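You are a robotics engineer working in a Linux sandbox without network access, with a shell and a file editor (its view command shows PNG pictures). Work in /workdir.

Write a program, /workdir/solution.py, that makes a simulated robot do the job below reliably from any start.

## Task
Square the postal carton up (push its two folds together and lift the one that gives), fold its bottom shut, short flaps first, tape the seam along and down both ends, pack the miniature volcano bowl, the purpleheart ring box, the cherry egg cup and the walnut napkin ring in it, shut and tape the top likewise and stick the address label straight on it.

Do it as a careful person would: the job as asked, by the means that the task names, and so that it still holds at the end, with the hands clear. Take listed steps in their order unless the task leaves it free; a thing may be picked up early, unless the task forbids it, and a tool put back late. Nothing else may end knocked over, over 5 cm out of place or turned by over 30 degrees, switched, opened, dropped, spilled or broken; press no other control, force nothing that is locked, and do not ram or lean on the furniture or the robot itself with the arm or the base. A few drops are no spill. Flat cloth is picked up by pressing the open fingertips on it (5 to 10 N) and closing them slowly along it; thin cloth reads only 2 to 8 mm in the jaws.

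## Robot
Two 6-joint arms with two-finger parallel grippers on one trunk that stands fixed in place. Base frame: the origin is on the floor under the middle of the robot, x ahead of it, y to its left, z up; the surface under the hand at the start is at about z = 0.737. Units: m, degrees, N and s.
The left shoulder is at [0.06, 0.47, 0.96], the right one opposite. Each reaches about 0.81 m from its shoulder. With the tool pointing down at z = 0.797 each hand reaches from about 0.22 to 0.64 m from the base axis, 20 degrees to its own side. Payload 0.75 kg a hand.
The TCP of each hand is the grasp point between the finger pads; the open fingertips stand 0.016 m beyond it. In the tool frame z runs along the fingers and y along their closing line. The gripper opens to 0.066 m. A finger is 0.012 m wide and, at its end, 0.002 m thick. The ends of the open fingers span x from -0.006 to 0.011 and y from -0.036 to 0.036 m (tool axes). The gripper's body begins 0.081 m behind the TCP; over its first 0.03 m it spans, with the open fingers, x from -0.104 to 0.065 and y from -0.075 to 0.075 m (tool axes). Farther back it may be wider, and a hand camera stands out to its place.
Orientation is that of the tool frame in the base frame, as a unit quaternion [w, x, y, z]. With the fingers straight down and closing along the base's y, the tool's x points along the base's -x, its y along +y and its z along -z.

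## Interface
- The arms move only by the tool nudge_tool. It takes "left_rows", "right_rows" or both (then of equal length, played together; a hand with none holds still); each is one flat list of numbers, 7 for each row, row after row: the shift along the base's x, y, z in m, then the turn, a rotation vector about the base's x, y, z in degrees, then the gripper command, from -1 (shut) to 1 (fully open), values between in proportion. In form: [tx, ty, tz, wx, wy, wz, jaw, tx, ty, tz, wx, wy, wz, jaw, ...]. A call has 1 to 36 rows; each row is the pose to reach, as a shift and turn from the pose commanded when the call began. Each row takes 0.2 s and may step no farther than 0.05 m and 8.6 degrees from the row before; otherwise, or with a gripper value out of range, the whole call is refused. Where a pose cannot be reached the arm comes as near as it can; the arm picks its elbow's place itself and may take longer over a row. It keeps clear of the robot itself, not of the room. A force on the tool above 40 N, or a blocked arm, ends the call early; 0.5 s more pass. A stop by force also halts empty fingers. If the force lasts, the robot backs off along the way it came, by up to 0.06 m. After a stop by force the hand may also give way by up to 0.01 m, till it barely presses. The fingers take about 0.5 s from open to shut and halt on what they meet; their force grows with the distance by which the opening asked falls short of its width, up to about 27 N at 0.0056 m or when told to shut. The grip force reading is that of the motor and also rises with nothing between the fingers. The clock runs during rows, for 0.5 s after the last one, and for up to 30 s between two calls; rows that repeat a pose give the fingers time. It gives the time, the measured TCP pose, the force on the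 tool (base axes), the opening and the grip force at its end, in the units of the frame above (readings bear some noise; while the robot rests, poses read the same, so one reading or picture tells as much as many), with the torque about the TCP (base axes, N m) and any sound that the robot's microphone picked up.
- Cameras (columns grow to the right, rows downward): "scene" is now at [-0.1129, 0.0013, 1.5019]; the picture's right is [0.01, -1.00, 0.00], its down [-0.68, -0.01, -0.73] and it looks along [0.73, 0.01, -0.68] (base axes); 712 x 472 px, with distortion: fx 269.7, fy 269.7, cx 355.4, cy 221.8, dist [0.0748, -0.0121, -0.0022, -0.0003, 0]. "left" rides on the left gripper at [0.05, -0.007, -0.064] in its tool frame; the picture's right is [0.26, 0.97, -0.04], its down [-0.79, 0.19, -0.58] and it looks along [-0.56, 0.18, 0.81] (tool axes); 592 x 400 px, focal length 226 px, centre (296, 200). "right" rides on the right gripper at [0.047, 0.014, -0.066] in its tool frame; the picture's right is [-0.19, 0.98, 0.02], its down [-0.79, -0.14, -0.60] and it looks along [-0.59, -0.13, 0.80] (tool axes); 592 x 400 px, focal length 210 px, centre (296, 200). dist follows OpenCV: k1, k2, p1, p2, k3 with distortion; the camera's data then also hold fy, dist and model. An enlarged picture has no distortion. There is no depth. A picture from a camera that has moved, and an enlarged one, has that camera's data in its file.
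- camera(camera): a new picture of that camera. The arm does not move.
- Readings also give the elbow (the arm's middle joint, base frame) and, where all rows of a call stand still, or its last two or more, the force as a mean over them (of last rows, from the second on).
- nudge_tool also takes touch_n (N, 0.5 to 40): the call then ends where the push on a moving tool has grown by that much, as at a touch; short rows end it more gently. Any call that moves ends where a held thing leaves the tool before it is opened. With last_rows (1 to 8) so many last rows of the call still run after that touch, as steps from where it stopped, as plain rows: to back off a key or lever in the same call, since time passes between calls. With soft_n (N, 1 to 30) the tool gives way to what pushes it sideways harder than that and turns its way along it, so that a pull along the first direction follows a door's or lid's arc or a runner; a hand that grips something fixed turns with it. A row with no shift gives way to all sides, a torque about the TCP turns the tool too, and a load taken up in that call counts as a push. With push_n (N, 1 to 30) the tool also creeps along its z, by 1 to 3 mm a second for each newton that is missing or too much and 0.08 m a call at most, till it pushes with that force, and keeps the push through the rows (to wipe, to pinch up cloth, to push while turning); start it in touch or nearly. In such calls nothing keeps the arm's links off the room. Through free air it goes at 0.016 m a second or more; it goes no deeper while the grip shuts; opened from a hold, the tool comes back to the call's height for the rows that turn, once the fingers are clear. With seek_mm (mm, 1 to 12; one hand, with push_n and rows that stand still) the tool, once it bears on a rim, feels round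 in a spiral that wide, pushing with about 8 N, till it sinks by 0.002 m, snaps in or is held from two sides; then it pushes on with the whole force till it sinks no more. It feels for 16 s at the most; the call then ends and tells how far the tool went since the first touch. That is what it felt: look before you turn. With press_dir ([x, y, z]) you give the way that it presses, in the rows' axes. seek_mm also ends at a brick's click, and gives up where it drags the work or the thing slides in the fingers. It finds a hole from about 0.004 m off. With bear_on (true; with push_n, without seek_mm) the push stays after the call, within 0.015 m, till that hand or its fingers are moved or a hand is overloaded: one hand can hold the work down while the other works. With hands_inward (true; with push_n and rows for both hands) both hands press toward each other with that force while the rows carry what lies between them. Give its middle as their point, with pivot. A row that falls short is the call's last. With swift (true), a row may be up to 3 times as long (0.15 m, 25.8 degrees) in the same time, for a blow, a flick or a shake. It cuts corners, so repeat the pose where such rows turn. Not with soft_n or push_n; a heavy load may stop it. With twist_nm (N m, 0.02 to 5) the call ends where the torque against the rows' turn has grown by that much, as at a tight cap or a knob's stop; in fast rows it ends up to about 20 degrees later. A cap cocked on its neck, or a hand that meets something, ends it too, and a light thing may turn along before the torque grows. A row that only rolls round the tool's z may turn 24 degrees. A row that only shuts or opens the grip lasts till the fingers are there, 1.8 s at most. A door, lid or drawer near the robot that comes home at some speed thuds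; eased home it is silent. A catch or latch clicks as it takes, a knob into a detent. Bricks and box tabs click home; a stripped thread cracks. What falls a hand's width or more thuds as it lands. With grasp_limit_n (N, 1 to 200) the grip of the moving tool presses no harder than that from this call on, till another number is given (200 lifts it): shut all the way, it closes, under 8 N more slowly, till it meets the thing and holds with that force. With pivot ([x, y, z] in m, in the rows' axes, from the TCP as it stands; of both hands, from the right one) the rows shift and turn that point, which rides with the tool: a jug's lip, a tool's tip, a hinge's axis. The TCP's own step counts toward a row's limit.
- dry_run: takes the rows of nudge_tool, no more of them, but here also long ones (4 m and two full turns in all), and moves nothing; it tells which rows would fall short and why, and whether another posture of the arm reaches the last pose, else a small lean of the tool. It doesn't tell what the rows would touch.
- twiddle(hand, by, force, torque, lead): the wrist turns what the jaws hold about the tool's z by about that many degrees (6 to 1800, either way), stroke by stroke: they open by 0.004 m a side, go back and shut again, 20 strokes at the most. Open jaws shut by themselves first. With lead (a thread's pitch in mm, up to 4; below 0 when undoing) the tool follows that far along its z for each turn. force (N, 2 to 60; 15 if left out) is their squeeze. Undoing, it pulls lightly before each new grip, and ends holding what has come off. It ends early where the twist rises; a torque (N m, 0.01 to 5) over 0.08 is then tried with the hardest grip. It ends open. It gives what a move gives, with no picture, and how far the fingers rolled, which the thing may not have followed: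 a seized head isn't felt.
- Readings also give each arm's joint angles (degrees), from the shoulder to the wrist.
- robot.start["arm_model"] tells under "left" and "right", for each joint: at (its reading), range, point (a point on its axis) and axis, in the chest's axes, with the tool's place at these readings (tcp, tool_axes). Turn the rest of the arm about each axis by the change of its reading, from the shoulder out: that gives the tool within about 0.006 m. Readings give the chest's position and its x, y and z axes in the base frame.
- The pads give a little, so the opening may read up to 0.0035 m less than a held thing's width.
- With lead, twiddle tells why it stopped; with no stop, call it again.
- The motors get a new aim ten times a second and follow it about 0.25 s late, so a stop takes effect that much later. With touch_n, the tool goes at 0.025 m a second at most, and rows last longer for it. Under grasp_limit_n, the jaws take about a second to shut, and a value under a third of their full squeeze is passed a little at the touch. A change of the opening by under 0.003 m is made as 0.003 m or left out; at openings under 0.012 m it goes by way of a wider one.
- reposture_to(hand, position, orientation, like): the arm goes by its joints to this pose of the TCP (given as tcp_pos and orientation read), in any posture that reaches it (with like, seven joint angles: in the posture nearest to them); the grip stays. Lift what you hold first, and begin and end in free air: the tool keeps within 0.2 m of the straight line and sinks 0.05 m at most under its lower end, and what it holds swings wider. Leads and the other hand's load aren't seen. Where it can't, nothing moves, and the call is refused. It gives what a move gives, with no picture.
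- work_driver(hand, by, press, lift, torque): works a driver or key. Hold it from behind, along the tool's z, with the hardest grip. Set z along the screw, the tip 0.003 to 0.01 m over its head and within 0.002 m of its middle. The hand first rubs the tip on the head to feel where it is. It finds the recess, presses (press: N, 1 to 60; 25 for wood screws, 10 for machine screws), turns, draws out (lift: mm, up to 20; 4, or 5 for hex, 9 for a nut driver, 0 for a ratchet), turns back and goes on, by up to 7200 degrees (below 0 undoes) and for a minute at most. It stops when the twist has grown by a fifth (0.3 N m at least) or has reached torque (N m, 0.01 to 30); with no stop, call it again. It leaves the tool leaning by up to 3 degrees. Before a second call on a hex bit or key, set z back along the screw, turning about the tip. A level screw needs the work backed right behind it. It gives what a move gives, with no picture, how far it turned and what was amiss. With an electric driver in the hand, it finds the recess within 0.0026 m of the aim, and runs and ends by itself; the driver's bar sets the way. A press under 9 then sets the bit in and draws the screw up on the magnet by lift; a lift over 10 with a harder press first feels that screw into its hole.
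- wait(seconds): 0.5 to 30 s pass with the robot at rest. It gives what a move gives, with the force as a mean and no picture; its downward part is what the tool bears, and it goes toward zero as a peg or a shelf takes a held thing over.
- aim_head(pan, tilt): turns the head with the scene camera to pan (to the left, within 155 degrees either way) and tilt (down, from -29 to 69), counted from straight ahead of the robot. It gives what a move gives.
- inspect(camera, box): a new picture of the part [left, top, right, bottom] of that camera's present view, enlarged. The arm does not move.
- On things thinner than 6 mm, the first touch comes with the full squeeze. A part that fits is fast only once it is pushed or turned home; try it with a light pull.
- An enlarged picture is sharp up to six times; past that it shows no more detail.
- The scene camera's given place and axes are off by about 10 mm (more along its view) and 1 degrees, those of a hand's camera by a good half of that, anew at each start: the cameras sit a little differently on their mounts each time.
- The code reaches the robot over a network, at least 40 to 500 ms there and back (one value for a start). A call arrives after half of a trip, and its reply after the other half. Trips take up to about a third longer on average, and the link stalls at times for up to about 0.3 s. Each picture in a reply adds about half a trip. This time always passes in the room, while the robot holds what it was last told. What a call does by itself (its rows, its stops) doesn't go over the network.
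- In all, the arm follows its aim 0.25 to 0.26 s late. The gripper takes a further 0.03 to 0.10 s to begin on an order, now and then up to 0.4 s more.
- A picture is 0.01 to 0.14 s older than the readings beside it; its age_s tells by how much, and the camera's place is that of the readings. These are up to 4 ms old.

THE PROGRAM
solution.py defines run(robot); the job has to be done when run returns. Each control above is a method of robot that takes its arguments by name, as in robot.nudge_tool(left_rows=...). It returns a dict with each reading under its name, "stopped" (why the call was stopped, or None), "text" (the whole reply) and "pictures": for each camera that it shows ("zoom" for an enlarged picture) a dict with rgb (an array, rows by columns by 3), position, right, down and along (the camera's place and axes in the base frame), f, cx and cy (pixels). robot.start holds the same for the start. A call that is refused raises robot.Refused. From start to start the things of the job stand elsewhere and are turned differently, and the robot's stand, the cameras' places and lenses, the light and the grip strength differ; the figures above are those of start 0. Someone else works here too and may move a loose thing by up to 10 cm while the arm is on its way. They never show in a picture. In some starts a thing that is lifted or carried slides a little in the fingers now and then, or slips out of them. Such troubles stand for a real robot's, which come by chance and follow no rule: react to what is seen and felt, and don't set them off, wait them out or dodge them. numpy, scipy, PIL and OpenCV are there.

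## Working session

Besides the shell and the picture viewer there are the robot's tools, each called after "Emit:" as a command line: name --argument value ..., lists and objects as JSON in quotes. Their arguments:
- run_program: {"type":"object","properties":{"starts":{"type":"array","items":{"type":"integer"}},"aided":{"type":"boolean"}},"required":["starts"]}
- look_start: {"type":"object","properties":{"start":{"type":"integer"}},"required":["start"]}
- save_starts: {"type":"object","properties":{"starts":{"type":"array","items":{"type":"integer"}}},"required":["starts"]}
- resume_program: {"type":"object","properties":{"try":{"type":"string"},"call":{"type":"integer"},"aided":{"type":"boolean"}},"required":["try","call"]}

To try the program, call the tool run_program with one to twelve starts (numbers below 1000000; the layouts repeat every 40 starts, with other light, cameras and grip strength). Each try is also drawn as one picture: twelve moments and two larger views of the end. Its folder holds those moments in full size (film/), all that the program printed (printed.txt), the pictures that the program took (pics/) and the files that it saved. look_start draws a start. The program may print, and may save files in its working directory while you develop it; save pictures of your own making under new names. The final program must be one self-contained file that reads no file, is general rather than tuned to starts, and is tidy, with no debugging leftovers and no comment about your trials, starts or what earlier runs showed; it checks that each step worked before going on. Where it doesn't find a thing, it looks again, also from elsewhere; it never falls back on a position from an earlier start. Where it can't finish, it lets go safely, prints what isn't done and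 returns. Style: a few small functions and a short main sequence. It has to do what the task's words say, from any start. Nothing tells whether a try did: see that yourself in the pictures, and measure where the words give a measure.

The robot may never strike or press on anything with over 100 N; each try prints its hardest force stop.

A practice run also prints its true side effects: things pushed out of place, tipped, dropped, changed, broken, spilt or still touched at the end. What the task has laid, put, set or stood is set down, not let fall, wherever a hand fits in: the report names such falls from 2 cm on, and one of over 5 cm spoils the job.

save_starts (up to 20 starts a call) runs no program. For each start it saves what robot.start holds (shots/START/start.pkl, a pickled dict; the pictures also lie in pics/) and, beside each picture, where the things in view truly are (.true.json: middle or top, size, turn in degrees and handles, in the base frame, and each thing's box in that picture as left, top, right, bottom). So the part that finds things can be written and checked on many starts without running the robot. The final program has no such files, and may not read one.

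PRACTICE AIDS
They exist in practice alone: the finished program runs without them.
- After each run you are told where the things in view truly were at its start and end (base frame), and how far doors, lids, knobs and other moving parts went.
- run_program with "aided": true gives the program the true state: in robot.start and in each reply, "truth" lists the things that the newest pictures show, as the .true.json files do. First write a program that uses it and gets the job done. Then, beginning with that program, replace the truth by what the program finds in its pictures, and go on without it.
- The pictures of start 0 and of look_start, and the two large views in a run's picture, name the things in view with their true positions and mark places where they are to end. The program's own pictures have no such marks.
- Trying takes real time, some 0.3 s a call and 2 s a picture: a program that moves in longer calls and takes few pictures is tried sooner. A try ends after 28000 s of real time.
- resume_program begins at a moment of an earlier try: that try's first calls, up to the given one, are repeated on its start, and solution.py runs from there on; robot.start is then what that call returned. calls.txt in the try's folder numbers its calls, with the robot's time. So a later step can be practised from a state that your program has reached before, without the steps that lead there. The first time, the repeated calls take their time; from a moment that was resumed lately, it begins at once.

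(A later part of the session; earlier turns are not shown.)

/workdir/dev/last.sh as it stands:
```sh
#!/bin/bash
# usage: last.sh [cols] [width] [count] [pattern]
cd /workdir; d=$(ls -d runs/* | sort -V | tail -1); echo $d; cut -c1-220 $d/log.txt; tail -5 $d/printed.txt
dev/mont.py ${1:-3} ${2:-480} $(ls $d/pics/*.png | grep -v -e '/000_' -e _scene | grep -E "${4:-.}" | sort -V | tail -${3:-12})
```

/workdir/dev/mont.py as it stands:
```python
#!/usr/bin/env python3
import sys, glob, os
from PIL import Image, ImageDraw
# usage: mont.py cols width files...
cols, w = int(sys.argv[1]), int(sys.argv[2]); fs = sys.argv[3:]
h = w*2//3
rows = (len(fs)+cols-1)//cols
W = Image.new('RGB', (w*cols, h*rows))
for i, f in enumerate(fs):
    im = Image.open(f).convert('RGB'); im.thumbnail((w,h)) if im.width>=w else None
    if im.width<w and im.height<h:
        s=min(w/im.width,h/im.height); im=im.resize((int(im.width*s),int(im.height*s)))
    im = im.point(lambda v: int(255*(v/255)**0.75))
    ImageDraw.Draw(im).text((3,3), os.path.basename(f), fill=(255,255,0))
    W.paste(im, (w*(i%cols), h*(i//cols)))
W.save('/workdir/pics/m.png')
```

Emit:
run_program --starts '[18]' --aided true

```text
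start 18: the program ran to its end; ended at 31 s after 18 calls; force stops 0; side effects: pk carton is still touched; pk carton back is still touched; pk carton left is still touched; picture: runs/026_start18/film.png
truly, at the start (base frame, m): postal carton middle [0.412, -0.072, 0.746], turned -111.0 degrees; miniature volcano bowl middle [0.454, 0.081, 0.755], turned 130.0 degrees; postal carton inside top [0.37, -0.057, 0.822], turned -111.0 degrees; purpleheart ring box middle [0.403, 0.127, 0.764], turned -103.0 degrees; cherry egg cup middle [0.287, 0.081, 0.763], turned 120.0 degrees; walnut napkin ring middle [0.451, 0.211, 0.761], turned -16.0 degrees; address label middle [0.581, 0.16, 0.819], turned -106.0 degrees; postal carton back bottom flap middle [0.276, -0.181, 0.755], turned to 0.0 degrees (shut 90.0, open 0.0); postal carton back wall middle [0.359, -0.213, 0.755], turned to 178.0 degrees (shut 90.0, open 0.0); postal carton front bottom flap middle [0.329, -0.041, 0.746], turned to 0.0 degrees (shut 90.0, open 0.0); postal carton left bottom flap middle [0.343, -0.014, 0.752], turned to 0.0 degrees (shut 90.0, open 0.0); postal carton left wall middle [0.423, -0.044, 0.752], turned to 2.0 degrees (shut 90.0, open 0.0); jaw screw middle [0.369, 0.294, 0.778], turned -169.0 degrees; postal carton back top flap middle [0.442, -0.244, 0.755], turned to 0.0 degrees (shut 90.0, open 0.0); postal carton front top flap middle [0.495, -0.104, 0.746], turned to 0.0 degrees (shut 90.0, open 0.0); jaw screw middle [0.414, 0.303, 0.778], turned -169.0 degrees
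truly, at the end (base frame, m): postal carton middle [0.348, -0.117, 0.949], turned -151.0 degrees; miniature volcano bowl middle [0.454, 0.083, 0.755], turned 131.0 degrees; postal carton inside top [0.385, -0.181, 0.998], turned -151.0 degrees; purpleheart ring box middle [0.403, 0.127, 0.764], turned -103.0 degrees; cherry egg cup middle [0.287, 0.081, 0.763], turned 120.0 degrees; walnut napkin ring middle [0.451, 0.211, 0.761], turned -16.0 degrees; address label middle [0.581, 0.16, 0.819], turned -106.0 degrees; postal carton right wall middle [0.328, -0.191, 0.954], turned to 135.0 degrees (shut 90.0, open 0.0); postal carton left wall middle [0.514, -0.088, 0.947], turned to 135.0 degrees (shut 90.0, open 0.0); postal carton left bottom flap middle [0.514, -0.082, 1.031], turned to 0.0 degrees (shut 90.0, open 0.0); postal carton right bottom flap middle [0.328, -0.186, 1.038], turned to -0.0 degrees (shut 90.0, open 0.0); postal carton back wall middle [0.494, -0.162, 0.952], turned to 45.0 degrees (shut 90.0, open 0.0); postal carton right top flap middle [0.328, -0.197, 0.869], turned to -0.0 degrees (shut 90.0, open 0.0); postal carton left top flap middle [0.514, -0.093, 0.862], turned to 0.0 degrees (shut 90.0, open 0.0); postal carton front bottom flap middle [0.348, -0.111, 1.037], turned to 0.1 degrees (shut 90.0, open 0.0); postal carton back bottom flap middle [0.494, -0.156, 1.04], turned to 0.0 degrees (shut 90.0, open 0.0)
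truly, parts that move: postal carton back bottom flap turns from 90 (shut) to 0 (open) degrees: 0 at the start, 0 to 0 on the way, 0 at the end; postal carton back wall turns from 90 (shut) to 0 (open) degrees: 178 at the start, 45 to 178 on the way, 45 at the end; postal carton front bottom flap turns from 90 (shut) to 0 (open) degrees: 0 at the start, 0 to 0.1 on the way, 0.1 at the end; postal carton left bottom flap turns from 90 (shut) to 0 (open) degrees: 0 at the start, 0 to 0 on the way, 0 at the end; postal carton left wall turns from 90 (shut) to 0 (open) degrees: 2 at the start, 2 to 135 on the way, 135 at the end; postal carton back top flap turns from 90 (shut) to 0 (open) degrees: 0 at the start, 0 to 0 on the way, 0 at the end; postal carton front top flap turns from 90 (shut) to 0 (open) degrees: 0 at the start, 0 to 0.1 on the way, 0.1 at the end; postal carton left top flap turns from 90 (shut) to 0 (open) degrees: 0 at the start, 0 to 0 on the way, 0 at the end
```

```bash
cd /workdir; dev/last.sh 3 480 6
```

```text
runs/026_start18
[2] l tip 440 43 869 err 1 2 1 rot 0 -0 -0 F -5 4 1 gap 0.0 q 36 42 68 38 65 0
[2] r tip 303 -313 872 err -1 1 -1 rot -0 0 0 F 4 2 -1 gap 0.0 q 14 -12 147 48 36 -2
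[3] l tip 440 43 775 err 1 2 -3 rot 0 0 0 F 1 1 2 gap 0.0 q 36 50 71 43 57 -8
[3] r tip 303 -314 783 err -0 -0 0 rot 0 -0 0 F 1 1 2 gap 0.0 q 13 9 151 89 26 -50
[4] l tip 441 41 749 err 2 -0 3 rot -0 0 -0 F -7 8 7 gap 0.0 q 36 54 69 44 56 -11
[4] r tip 302 -316 752 err -1 -2 -1 rot -0 0 -0 F -3 -1 4 gap 0.0 q 13 17 151 105 27 -67
[5] l tip 443 35 749 err 7 3 1 rot -0 -0 1 F -4 12 4 gap 0.0 q 37 54 68 44 55 -9
[5] r tip 306 -307 752 err -1 -2 -2 rot -0 0 -0 F -7 -9 5 gap 0.0 q 16 18 150 106 26 -66
  ! 6 ['stopped in row 7 (left hand): the arm was blocked; the commanded pose is now the measured one']
[6] l tip 445 36 749 err 0 0 0 rot 0 0 0 F 2 1 -0 gap 0.0 q 36 54 68 44 55 -9
[6] r tip 311 -302 792 err 0 0 0 rot 0 0 0 F -2 -2 0 gap 0.0 q 17 7 149 83 24 -39
  T 8 bbf:-0 btf:-0 bw:170 fbf:0 ftf:0 lbf:-0 ltf:-0 lw:10 postal carton [0.416, -0.07, 0.752] yaw -111.0 tilt 3 rbf:-0
[9] l tip 434 24 756 err -2 -9 9 rot -1 -1 -1 F 6 -4 -6 gap 0.0 q 38 54 69 44 54 -10
[9] r tip 347 -200 897 err 1 2 3 rot -0 0 -0 F -4 -4 3 gap 0.0 q 24 3 144 111 41 -54
  T 10 bbf:0 bw:98 fbf:0 lbf:0 ltf:0 lw:82 postal carton [0.405, -0.084, 0.751] yaw -111.0 tilt 2 rbf:-0 rtf:-0 rw:82
[11] l tip 422 -2 860 err -6 -14 14 rot -1 -1 -0 F -1 2 2 gap 0.0 q 33 51 73 80 70 -32
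[11] r tip 362 -159 902 err 1 3 3 rot 0 0 0 F -4 -3 3 gap 0.0 q 26 20 142 133 67 -76
  T 12 bbf:0 bw:52 fbf:0 lbf:0 ltf:0 lw:128 postal carton [0.394, -0.098, 0.804] yaw -110.0 tilt 28 rbf:-0 rtf:-0 rw:128
[13] l tip 460 7 903 err 44 29 6 rot 0 -1 6 F 0 24 2 gap 0.0 q 29 55 71 98 78 -38
[13] r tip 395 -139 893 err 17 -17 4 rot 1 0 -3 F -11 -25 7 gap 0.0 q 29 32 134 142 80 -81
  T 14 bbf:0 bw:45 fbf:0 lbf:0 ltf:0 lw:135 postal carton [0.441, -0.073, 0.82] yaw -109.0 tilt 46 rbf:-0 rtf:-0 rw:135
AC 0.16008824750740444
[15] l tip 416 -30 966 err 1 -7 8 rot -0 -1 1 F 8 -2 -4 gap 0.0 q 35 48 72 97 78 -32
[15] r tip 357 -178 961 err 2 2 3 rot 0 -0 -0 F 3 0 -4 gap 0.0 q 22 13 145 132 76 -74
  T 16 bbf:0 bw:45 fbf:0 lbf:0 ltf:0 lw:135 postal carton [0.395, -0.113, 0.885] yaw -109.0 tilt 44 rbf:-0 rtf:-0 rw:135
[17] l tip 451 -58 969 err 0 -7 12 rot 1 -1 0 F -8 7 1 gap 0.0 q 35 58 51 93 76 70
[17] r tip 393 -208 961 err 3 1 3 rot -0 0 -0 F -5 -2 2 gap 0.0 q 14 15 140 122 76 21
  T 18 bbf:0 bw:45 fbf:0 lbf:0 ltf:0 lw:135 postal carton [0.348, -0.117, 0.949] yaw -151.0 tilt 87 rbf:-0 rtf:-0 rw:135
```

View /workdir/pics/m.png

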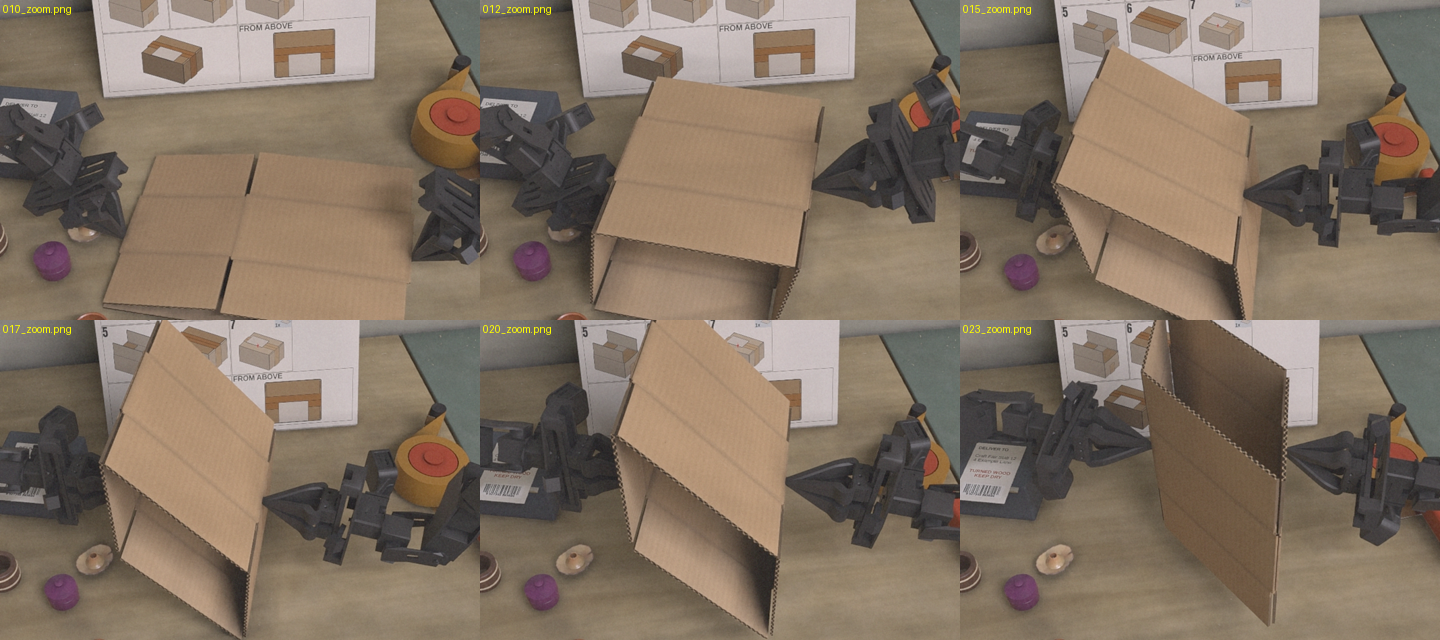

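```bash
cd /workdir; ls dev; wc -l dev/*.py; cat dev/core.py
```

```text
core.py
core_old.py
dev0.py
e1.py
e2.py
e3.py
gun0.py
ident.py
last.sh
layouts.py
mk.sh
mock.py
mont.py
motion0.py
res.py
st.py
tools.py
  216 dev/core.py
  125 dev/core_old.py
   95 dev/dev0.py
   13 dev/e1.py
   26 dev/e2.py
   16 dev/e3.py
   11 dev/gun0.py
   36 dev/ident.py
   27 dev/layouts.py
   30 dev/mock.py
   16 dev/mont.py
  124 dev/motion0.py
    8 dev/res.py
    2 dev/st.py
   29 dev/tools.py
  774 total
from collections import namedtuple
from itertools import product, takewhile

import cv2
import numpy as np
from numpy.linalg import norm
from scipy.spatial.transform import Rotation as Rot

X, Y, Z = np.eye(3)
SIDE = {"left": 1.0, "right": -1.0}


class Failed(Exception):
    """A step of the job could not be done."""


def unit(v):
    v = np.asarray(v, float)
    return v / norm(v)


def turn(axis, degrees):
    return Rot.from_rotvec(unit(axis) * np.radians(degrees)).as_matrix()


def rotvec(R):
    return np.degrees(Rot.from_matrix(R).as_rotvec())


def tool_axes(along, camera_side):
    """Tool orientation with the fingers along one vector and the camera toward the other."""
    z = unit(along)
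    x = unit(camera_side - z * (z @ camera_side))
    return np.column_stack([x, np.cross(z, x), z])


DOWN = tool_axes(-Z, -X)
UPPER, FORE, HAND, KINK = 0.306, 0.300, 0.200, 11.3


def joints(side, p, R, near=None):
    """Joint angles that put the TCP at this pose, or None if it is out of reach."""
    w = p - HAND * R[:, 2] - np.array([0.06, 0.47 * SIDE[side], 0.96])
    r, d = np.hypot(w[0], w[1]), norm(w)
    if d > UPPER + FORE - 1e-3:
        return None
    yaw = np.degrees(np.arctan2(w[1], w[0]))
    bend = np.degrees(np.arccos((d * d - UPPER ** 2 - FORE ** 2) / (2 * UPPER * FORE)))
    lean = np.degrees(np.arctan2(r, w[2]) - np.arccos((d * d + UPPER ** 2 - FORE ** 2) / (2 * UPPER * d)))
    F = turn(Z, yaw) @ turn(Y, lean + bend - 90)
    M = F.T @ R @ np.array([[0, 0, -1], [0, 1, 0], [1, 0, 0.]])
    a, b, c = Rot.from_matrix(M).as_euler("XYX", degrees=True)
    s = -SIDE[side]
    both = [np.array([s * yaw, lean - KINK, 0, bend + KINK, s * a, b, s * c])
            for a, b, c in ((a, b, c), (a % 360 - 180, -b, c % 360 - 180))]
    return both[0] if near is None else min(both, key=lambda q: np.abs(q - near).sum())


def tool_pose(side, q):
    """Pose of the TCP at these joint angles."""
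    s = -SIDE[side]
    upper = turn(Z, s * q[0]) @ turn(Y, q[1] + KINK)
    fore = upper @ turn(Y, q[3] - KINK - 90)
    R = fore @ Rot.from_euler("XYX", [s * q[4], q[5], s * q[6]], degrees=True).as_matrix() @ np.array([[0, 0, 1], [0, 1, 0], [-1, 0, 0.]])
    return np.array([0.06, 0.47 * SIDE[side], 0.96]) + UPPER * upper[:, 2] + FORE * fore[:, 0] + HAND * R[:, 2], R


LOW = np.array([-175, -104, -999, 2, -175, -105, -175.])
HIGH = np.array([175, 70, 999, 178, 175, 126, 175.])
STIFFNESS = np.array([72, 210, 1, 210, 65, 100, 7.])
SAG = np.array([0, 2.2, 0, 2.0, 4.0, 2.0, 0])
FRICTION = np.array([0.25, 0.03, 0, 0.38, 0.2, 0.1, 0.35])
LOAD_FRICTION = np.array([0, 1.15, 0, 0.3, 0.5, 0.3, 0])
OPEN, SHUT, NO_PUSH = 1.0, -1.0, np.zeros(3)
Pose = namedtuple("Pose", "p R jaw push", defaults=(None, None, None, NO_PUSH))


def tip_at(point, R, jaw=None, push=NO_PUSH):
    """The pose that puts the fingertips at a point, pushing with a force."""
    return Pose(point - 0.016 * R[:, 2], R, jaw, push)


def margin(q):
    """Degrees left to the nearest joint limit."""
    return -99.0 if q is None else float(min((q - LOW).min(), (HIGH - q).min()))


def blend(R0, R1, t):
    return Rot.from_rotvec(np.radians(rotvec(R1 @ R0.T)) * t).as_matrix() @ R0


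def strides(a, b, step, swing):
    """How many rows it takes from one pose to another."""
    return max(1, int(np.ceil(max(norm(b.p - a.p) / step, norm(rotvec(b.R @ a.R.T)) / swing, norm(b.push - a.push) / 3))))


def between(a, b, count):
    return [Pose(a.p + (b.p - a.p) * t, blend(a.R, b.R, t), b.jaw, a.push + (b.push - a.push) * t)
            for t in np.arange(1, count + 1) / count]


class Arm:
    """One arm: its readings, the pose wanted of it, and the pose commanded to get there."""

    def __init__(self, side, reading):
        self.side, self.way, self.trim = side, np.zeros(7), np.zeros((2, 7))
        self.read(reading)
        self.goal = Pose(self.p, self.R, OPEN)
        self.sent = self.command(self.goal, self.q)

    def read(self, reply):
        s = self.side
        if s + "_tcp_pos" in reply:
            self.p = np.array(reply[s + "_tcp_pos"], float)
            self.R = Rot.from_quat(np.roll(reply[s + "_orientation"], -1)).as_matrix()
            self.tip = self.p + 0.016 * self.R[:, 2]
            self.force = np.array(reply[s + "_contact_force"], float)
            self.gap = reply[s + "_finger_gap"]
            self.q = np.array(reply[s + "_joint angles"], float)

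    def command(self, pose, near):
        """The pose to command so that the soft, sticky joints come to rest at the wanted one."""
        q = joints(self.side, pose.p, pose.R, near)
        if q is None:
            return pose
        moved = [tool_pose(self.side, q + 0.01 * e) for e in np.eye(7)]
        tip, mass = (np.degrees([p - pose.p + d * (R - pose.R)[:, 2] for p, R in moved]) / 0.01 for d in (0.016, -0.11))
        q = q + SAG * mass[:, 2] + (FRICTION + LOAD_FRICTION * np.abs(mass[:, 2])) * self.way
        q = q + np.degrees(tip @ pose.push / STIFFNESS) + (self.trim * self.shares()).sum(0)
        return Pose(*tool_pose(self.side, np.clip(q, LOW + 0.3, HIGH - 0.3)), pose.jaw)

    def shares(self):
        return np.array([1 + self.way, 1 - self.way]) / 2

    def commands(self, poses):
        last, out = joints(self.side, self.goal.p, self.goal.R, self.q), []
        last = self.q if last is None else last
        for pose in poses:
            q = joints(self.side, pose.p, pose.R, last)
            if q is not None:
                self.way, last = np.clip(self.way + (q - last) / 0.15, -1, 1), q
            out.append(self.command(pose, last))
        return out

    def learn(self):
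        """After a move in free air, what is missing corrects later moves, mostly those the same way."""
        wanted, got = (joints(self.side, a.p, a.R, self.q) for a in (self.goal, self))
        if wanted is not None and got is not None and abs(got[5]) > 12:
            self.trim = np.clip(self.trim + np.clip(wanted - got, -1, 1) * (0.25 + 0.5 * self.shares()), -2.5, 2.5)


class Rig:
    """The robot with its two arms."""

    def __init__(self, robot):
        self.robot = robot
        self.left, self.right = Arm("left", robot.start), Arm("right", robot.start)

    def call(self, name, **arguments):
        reply = getattr(self.robot, name)(**arguments)
        self.left.read(reply)
        self.right.read(reply)
        return reply

    def move(self, left=None, right=None, step=0.03, swing=7.0, hold=0, free=False, **options):
        """Straight lines through poses, both hands in step; False if it was cut short."""
        plan = {arm: w if isinstance(w, list) else [w] for arm, w in ((self.left, left), (self.right, right)) if w}
        rows = {arm: [arm.goal] for arm in plan}
        for i in range(max(map(len, plan.values()))):
            aim = {arm: Pose(*(old if new is None else new for new, old in zip(w[min(i, len(w) - 1)], rows[arm][-1])))
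                   for arm, w in plan.items()}
            count = max(strides(rows[arm][-1], aim[arm], step, swing) for arm in plan)
            for arm in plan:
                rows[arm] += between(rows[arm][-1], aim[arm], count)
        return self.play({arm: r[1:] + r[-1:] * hold for arm, r in rows.items()}, free, options)

    def swing(self, left=None, right=None, wrist=1, step=0.04):
        """Through free air joint by joint, ending with the wrist bent down (1) or up (-1)."""
        ends, count = {}, 1
        for arm, pose in ((self.left, left), (self.right, right)):
            if pose:
                q = joints(arm.side, pose.p, pose.R, 999.0 * wrist * np.eye(7)[5])
                if margin(q) < 0:
                    raise Failed(f"a place is out of the {arm.side} arm's reach")
                ends[arm] = q, arm.goal.jaw if pose.jaw is None else pose.jaw
                path = [Pose(*tool_pose(arm.side, a)) for a in np.linspace(arm.q, q, 9)]
                count = max(count, *(strides(a, b, step / 8, 7.5 / 8) for a, b in zip(path, path[1:])))
        return self.play({arm: [Pose(*tool_pose(arm.side, a), jaw) for a in np.linspace(arm.q, q, count + 1)[1:]]
                          for arm, (q, jaw) in ends.items()}, True, {})

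    def play(self, poses, free, options):
        rows = {arm: [(arm.goal, arm.sent)] for arm in poses}
        commands = {arm: arm.commands(poses[arm]) for arm in poses}
        for i in range(len(next(iter(poses.values())))):
            count = max(strides(rows[arm][-1][1], commands[arm][i], 0.049, 8.4) for arm in poses)
            for arm in poses:
                rows[arm] += [(poses[arm][i], c) for c in between(rows[arm][-1][1], commands[arm][i], count)]
        rows = {arm: r[1:] for arm, r in rows.items()}
        while all(rows.values()):
            count = min(len(list(takewhile(lambda row: norm(rotvec(row[1].R @ arm.sent.R.T)) < 140, r[:36])))
                        for arm, r in rows.items())
            reply = self.call("nudge_tool", **options, **{
                arm.side + "_rows": [float(v) for _, c in r[:count] for v in (*(c.p - arm.sent.p), *rotvec(c.R @ arm.sent.R.T), c.jaw)]
                for arm, r in rows.items()})
            short = [arm for arm in rows if reply["stopped"] or arm.side + " hand out of reach" in reply["text"]]
            for arm, r in rows.items():
                arm.goal, arm.sent = r[count - 1]
                rows[arm] = r[count:]
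            for arm in short:
                arm.goal = Pose(arm.p, arm.R, arm.goal.jaw)
                arm.sent = arm.goal if "now the measured" in reply["text"] else arm.command(arm.goal, arm.q)
            if short:
                return False
        for arm in rows if free else ():
            arm.learn()
        return True
```

```bash
cd /workdir/dev; cat dev0.py; echo ------; cat gun0.py; echo ------; cat e2.py; echo ------; cat mk.sh last.sh res.py mock.py; ls ../runs | tail -5
```

```text
import json, pickle, builtins, traceback
_calls = open('calls.pkl', 'wb'); _log = open('log.txt', 'w')
np.set_printoptions(precision=4, suppress=True, linewidth=200)
def print(*a, **k): builtins.print(*a, file=_log, flush=True)
def V(*a): return np.array(a, float)
def fmt(v): return ' '.join(f'{x:.0f}' for x in v)
import io
STATE = None; _states = open('states.pkl', 'wb')
class _Pk(pickle.Pickler):
    def persistent_id(self, o):
        return o.__name__ if isinstance(o, type) and globals().get(o.__name__) is o else None
class _Un(pickle.Unpickler):
    def persistent_load(self, k): return globals()[k]
_Rig = Rig
class Rig(_Rig):
    verbose = True
    def __init__(self, robot):
        self.truth = {}; self.n = 0
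        super().__init__(robot)
        self.note(robot.start)
        pickle.dump({k: v for k, v in robot.start.items() if k != 'pictures'}, open('start.pkl', 'wb'))
        for a in (self.left, self.right):
            j = SHUT if robot.start[a.side + '_grip_force'] > 8 else a.gap / .033 - 1
            a.goal = a.goal._replace(jaw=min(j, 1)); a.sent = a.sent._replace(jaw=min(j, 1))
        if STATE: self.__dict__.update(_Un(io.BytesIO(STATE)).load()); self.note(robot.start)
    def dump(self):
        b = io.BytesIO(); _Pk(b).dump({k: v for k, v in self.__dict__.items() if k not in ('robot', 'cam', 'verbose')})
        pickle.dump((self.n, b.getvalue()), _states); _states.flush()
    def note(self, r):
        tr = r.get("truth")
        if tr:
            for t in (tr['things'] if isinstance(tr, dict) else tr):
                t['n'] = self.n
                self.truth[t['name'].replace('postal carton ', '').replace('red tape', 'tape')] = t
    def call(self, name, **kw):
        self.dump(); self.n += 1
        r = super().call(name, **kw); self.note(r)
        pickle.dump((name, kw, {k: v for k, v in r.items() if k != 'pictures'}), _calls); _calls.flush()
        self.dump()
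        if name not in ('inspect', 'camera'):
            extra = [l[:190] for l in r['text'].split('\n') if l and not l.startswith(('left_', 'right_', 'left joints', 'right joints', 'chest', 'head', 'clock', 'stops so far'))]
            if extra: print('  !', self.n, extra)
        return r
    def play(self, poses, free, options):
        for a in poses:
            q = a.q; worst = 99; sing = 99
            for P in poses[a]:
                q2 = joints(a.side, P.p, P.R, q); worst = min(worst, margin(q2)); q = q if q2 is None else q2; sing = min(sing, abs(q[5]))
            if worst < 1 or sing < 10: print('  !! limit', self.n + 1, a.side, round(worst), 'sing', round(sing), fmt(q))
        ok = super().play(poses, free, options)
        self.dump()
        if self.verbose:
            for a in poses: self.say(a)
        return ok
    def say(self, a):
        print(f"[{self.n}] {a.side[0]} tip {fmt(a.tip*1000)} err {fmt((a.p-a.goal.p)*1000)} rot {fmt(rotvec(a.R@a.goal.R.T))} F {fmt(a.force)} gap {a.gap*1000:.1f} q {fmt(a.q[[0,1,3,4,5,6]])}")
    def show(self, *keys):
        for k, t in self.truth.items():
            if t['n'] == self.n and any(s in k for s in keys):
                print('  T', self.n, k, {a: b for a, b in t.items() if a not in ('name', 'box', 'n')})
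def _project(cam, P):
    d = np.asarray(P, float) - cam['position']
    x, y, z = d @ cam['right'], d @ cam['down'], d @ cam['along']
    x, y = x / z, y / z
    if 'dist' in cam:
        k1, k2, p1, p2, k3 = cam['dist']; r2 = x * x + y * y; s = 1 + k1 * r2 + k2 * r2 * r2 + k3 * r2 ** 3
        x, y = x * s + 2 * p1 * x * y + p2 * (r2 + 2 * x * x), y * s + p1 * (r2 + 2 * y * y) + 2 * p2 * x * y
    return np.stack([cam['cx'] + cam['f'] * x, cam['cy'] + cam.get('fy', cam['f']) * y], -1)
def zoom(g, P, half):
    if not hasattr(g, 'cam'): g.cam = g.call('camera', camera='scene')['pictures']['scene']
    c = _project(g.cam, P); h = half * g.cam['f'] / ((P - g.cam['position']) @ g.cam['along'])
    return g.call('inspect', camera='scene', box=[int(c[0] - 1.5 * h), int(c[1] - h), int(c[0] + 1.5 * h), int(c[1] + h)])['pictures']['zoom']
def tell(g, keys=('postal carton', 'wall', 'flap')):
    out = []
    for k, t in g.truth.items():
        if t['n'] == g.n and any(s in k for s in keys):
            out.append(''.join(w[0] for w in k.split()) + f":{t['now']:.0f}" if 'now' in t else f"{k} {t.get('centre')} yaw {t.get('yaw')} tilt {t.get('tilt')}")
    print('  T', g.n, ' '.join(sorted(out)))
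def snap(g, P=None, half=0.2, keys=('postal carton', 'wall', 'flap')):
    zoom(g, V(.45, -.13, .83) if P is None else P, half); tell(g, keys)
def dirv(deg): return V(np.cos(np.radians(deg)), np.sin(np.radians(deg)), 0)
def lean(toward, deg): return -Z * np.cos(np.radians(deg)) + toward * np.sin(np.radians(deg))
def frame(g):
    t = g.truth['postal carton']; u = dirv(t['yaw']); return V(*t['centre'][:2], g.T), u, np.cross(Z, u)
def flat_axes(toward, deg, cam):
    side = np.cross(Z, toward); return tool_axes(lean(toward, deg), side * np.sign(side @ cam))
def gun_true(g, guess):
    """true gun frame (origin bbox centre)"""
    from scipy.optimize import least_squares
    t = g.truth['tape gun']; c = V(*t['centre']); h = V(*t['handles'][0]) - c
    def res(w):
        R = Rot.from_rotvec(w).as_matrix() @ guess
        return np.r_[(R @ V(-.093, -.018, 0) - h) / .0006, (np.degrees(np.arccos(np.clip(R[2, 2], -1, 1))) - t['tilt']) / .4, (np.abs(R[2]) @ V(.307, .125, .058) - np.diff(t['foot_top_z'])) / .0008, w * 2]
    return c, Rot.from_rotvec(least_squares(res, np.zeros(3) + 1e-3).x).as_matrix() @ guess
------
ROLLER=V(.141,-.05,0)
def gun_axes(d,phi):
    x=-Z*np.cos(np.radians(phi))+d*np.sin(np.radians(phi)); z=np.cross(Z,d)
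    return np.column_stack([x,np.cross(z,x),z])
def measure(g):
    a=g.right; g.call('camera',camera='right')
    if g.truth['tape gun']['n']!=g.n: print('no gun'); return
    c,G=gun_true(g,a.R@g.G); g.G=a.R.T@G; g.o=a.R.T@(c+G@ROLLER-a.p)
    print('  gun roller',fmt((c+G@ROLLER)*1000),'x',G[:,0],'z',G[:,2],'in tool',fmt(g.o*1000),fmt(rotvec(g.G@np.diag([-1,1,-1.]))))
def gun(g,P,d,phi,push=NO_PUSH):
    R=gun_axes(d,phi)@g.G.T; return Pose(P-R@g.o,R,None,push)
------
def folds(b,M,al,be,F,leans,off=-.015):
    u,v,w=M.T; a_,b_=np.radians([al,be])
    A=b+.21*(-np.cos(b_)*u+np.sin(b_)*w); C=b+.15*(np.cos(a_)*u+np.sin(a_)*w); d=unit(C-A)
    out=np.interp(al+be,[0,90,160],[0,.002,.005])
    ax=lambda s,l: tool_axes(s*u*np.sin(np.radians(l))-w*np.cos(np.radians(l)),-v)
    return tip_at(A-out*d+off*v,ax(1,leans[0]),SHUT,F*d),tip_at(C+out*d+off*v,ax(-1,leans[1]),SHUT,-F*d)
def both(g,pairs,**k): return g.move(*map(list,zip(*pairs)),**k)
def moved(P,R,about,shift): return P._replace(p=about+shift+R@(P.p-about),R=R@P.R,push=R@P.push)
def run(robot):
    g = Rig(robot); g.T=T=g.truth['postal carton']['foot_top_z'][0]
    g.call('aim_head', pan=-10, tilt=52)
    c,u,v=frame(g); M=np.column_stack([u,v,Z]); b=c+.105*u+.004*Z
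    L,R=folds(b,M,2,0,0,(36,32))
    up=lambda P,d: P._replace(p=P.p+d)
    g.swing(up(L,.12*Z-.01*u),up(R,.12*Z+.01*u))
    g.move(up(L,.03*Z-.01*u),up(R,.03*Z+.01*u),free=True)
    g.move(up(L,-.002*Z-.01*u),up(R,.01*u),step=.01)
    L,R=folds(b,M,2,0,5,(36,32)); both(g,[(L,R)],step=.005)
    both(g,[folds(b,M,14,0,9,(36,32)),folds(b,M,18,0,17,(36,32))],step=.008); snap(g)
    both(g,[folds(b,M,a,0,F,(36,l)) for a,F,l in((26,12,35),(36,8,40),(48,5,45),(60,4,50),(75,3,60))],step=.012); snap(g)
    both(g,[folds(b,M,a,be,F,l) for a,be,F,l in((80,8,3,(42,65)),(85,18,3,(55,70)),(92,28,3.5,(70,80)))],step=.012); snap(g,V(.42,-.13,.9))
    both(g,[folds(b,M,a,be,F,l) for a,be,F,l in((100,38,4,(85,88)),(110,45,4,(90,90)))],step=.012); snap(g,V(.42,-.13,.9))
    print('AC',norm(g.left.tip-g.right.tip))
    L,R=folds(b+.06*Z,M,85,45.4,2.5,(90,90)); both(g,[(L,R)],step=.012); snap(g,V(.42,-.13,.9))
    m=(L.p+R.p)/2; aim=V(.42,-.13,m[2])
    both(g,[[moved(P,turn(u,-90*t),m,(aim-m)*t) for P in (L,R)] for t in np.linspace(0,1,7)[1:]],step=.012,swing=4); snap(g,V(.42,-.13,.9))
------
#!/bin/bash
cd /workdir/dev; cat "$@" > ../solution.py; python3 -m py_compile ../solution.py
#!/bin/bash
# usage: last.sh [cols] [width] [count] [pattern]
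cd /workdir; d=$(ls -d runs/* | sort -V | tail -1); echo $d; cut -c1-220 $d/log.txt; tail -5 $d/printed.txt
dev/mont.py ${1:-3} ${2:-480} $(ls $d/pics/*.png | grep -v -e '/000_' -e _scene | grep -E "${4:-.}" | sort -V | tail -${3:-12})
#!/usr/bin/env python3
import sys,pickle,glob
d=glob.glob(f'/workdir/runs/{sys.argv[1]}*')[0]; f=open(d+'/states.pkl','rb'); S={}
while True:
    try: n,b=pickle.load(f); S[n]=b
    except EOFError: break
n=int(sys.argv[2]) if len(sys.argv)>2 else max(S)
open('/workdir/dev/st.py','w').write(f'\nSTATE={S[n]!r}\n'); print(d,n)
import sys,os,pickle,json,glob,numpy as np
os.chdir('/tmp'); S={}; exec(open('/workdir/solution.py').read(),S)
s=sys.argv[1]
class Refused(Exception): pass
class Mock:
    Refused=Refused
    def __init__(m):
        if len(sys.argv)>2:
            f=open(f'/workdir/runs/{s}/calls.pkl','rb'); tr={}; last={}
            for i in range(int(sys.argv[2])):
                try: r=pickle.load(f)[2]
                except EOFError: break
                last.update(r); t=r.get('truth') or []
                for x in (t['things'] if isinstance(t,dict) else t): tr[x['name']]=x
            m.start=dict(last,pictures=pickle.load(open('/workdir/shots/0/start.pkl','rb'))['pictures'],truth=list(tr.values()))
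        else:
            m.start=pickle.load(open(f'/workdir/shots/{s}/start.pkl','rb'))
            m.start['truth']=[t for f in glob.glob(f'/workdir/shots/{s}/pics/*.true.json') for t in json.load(open(f))['things']]
            if os.path.exists(f'/workdir/runs/007_start{s}/data.pkl'): m.start['truth']+=list(pickle.load(open(f'/workdir/runs/007_start{s}/data.pkl','rb'))['truth'].values())
        m.r=dict(m.start,text='',stopped=None); m.r['pictures']=dict(m.r['pictures'],zoom=m.r['pictures']['scene'])
    def nudge_tool(m,**k):
        L=sys._getframe(3).f_locals
        for a,P in L['rows'].items():
            q=a.q
            for x,_ in P[:L['count']]:
                q2=S['joints'](a.side,x.p,x.R,q); q=q if q2 is None else q2
            m.r.update({a.side+'_tcp_pos':x.p,a.side+'_orientation':np.roll(S['Rot'].from_matrix(x.R).as_quat(),1),a.side+'_joint angles':q,a.side+'_finger_gap':max(.004,(x.jaw+1)*.033)})
        return dict(m.r)
    def __getattr__(m,n): return lambda **k: dict(m.r)
S['run'](Mock()); os.system("grep '!!' log.txt | cut -c1-150 | head -20; echo mock done")
022_start18
023_start18
024_start18
025_start18
026_start18
```

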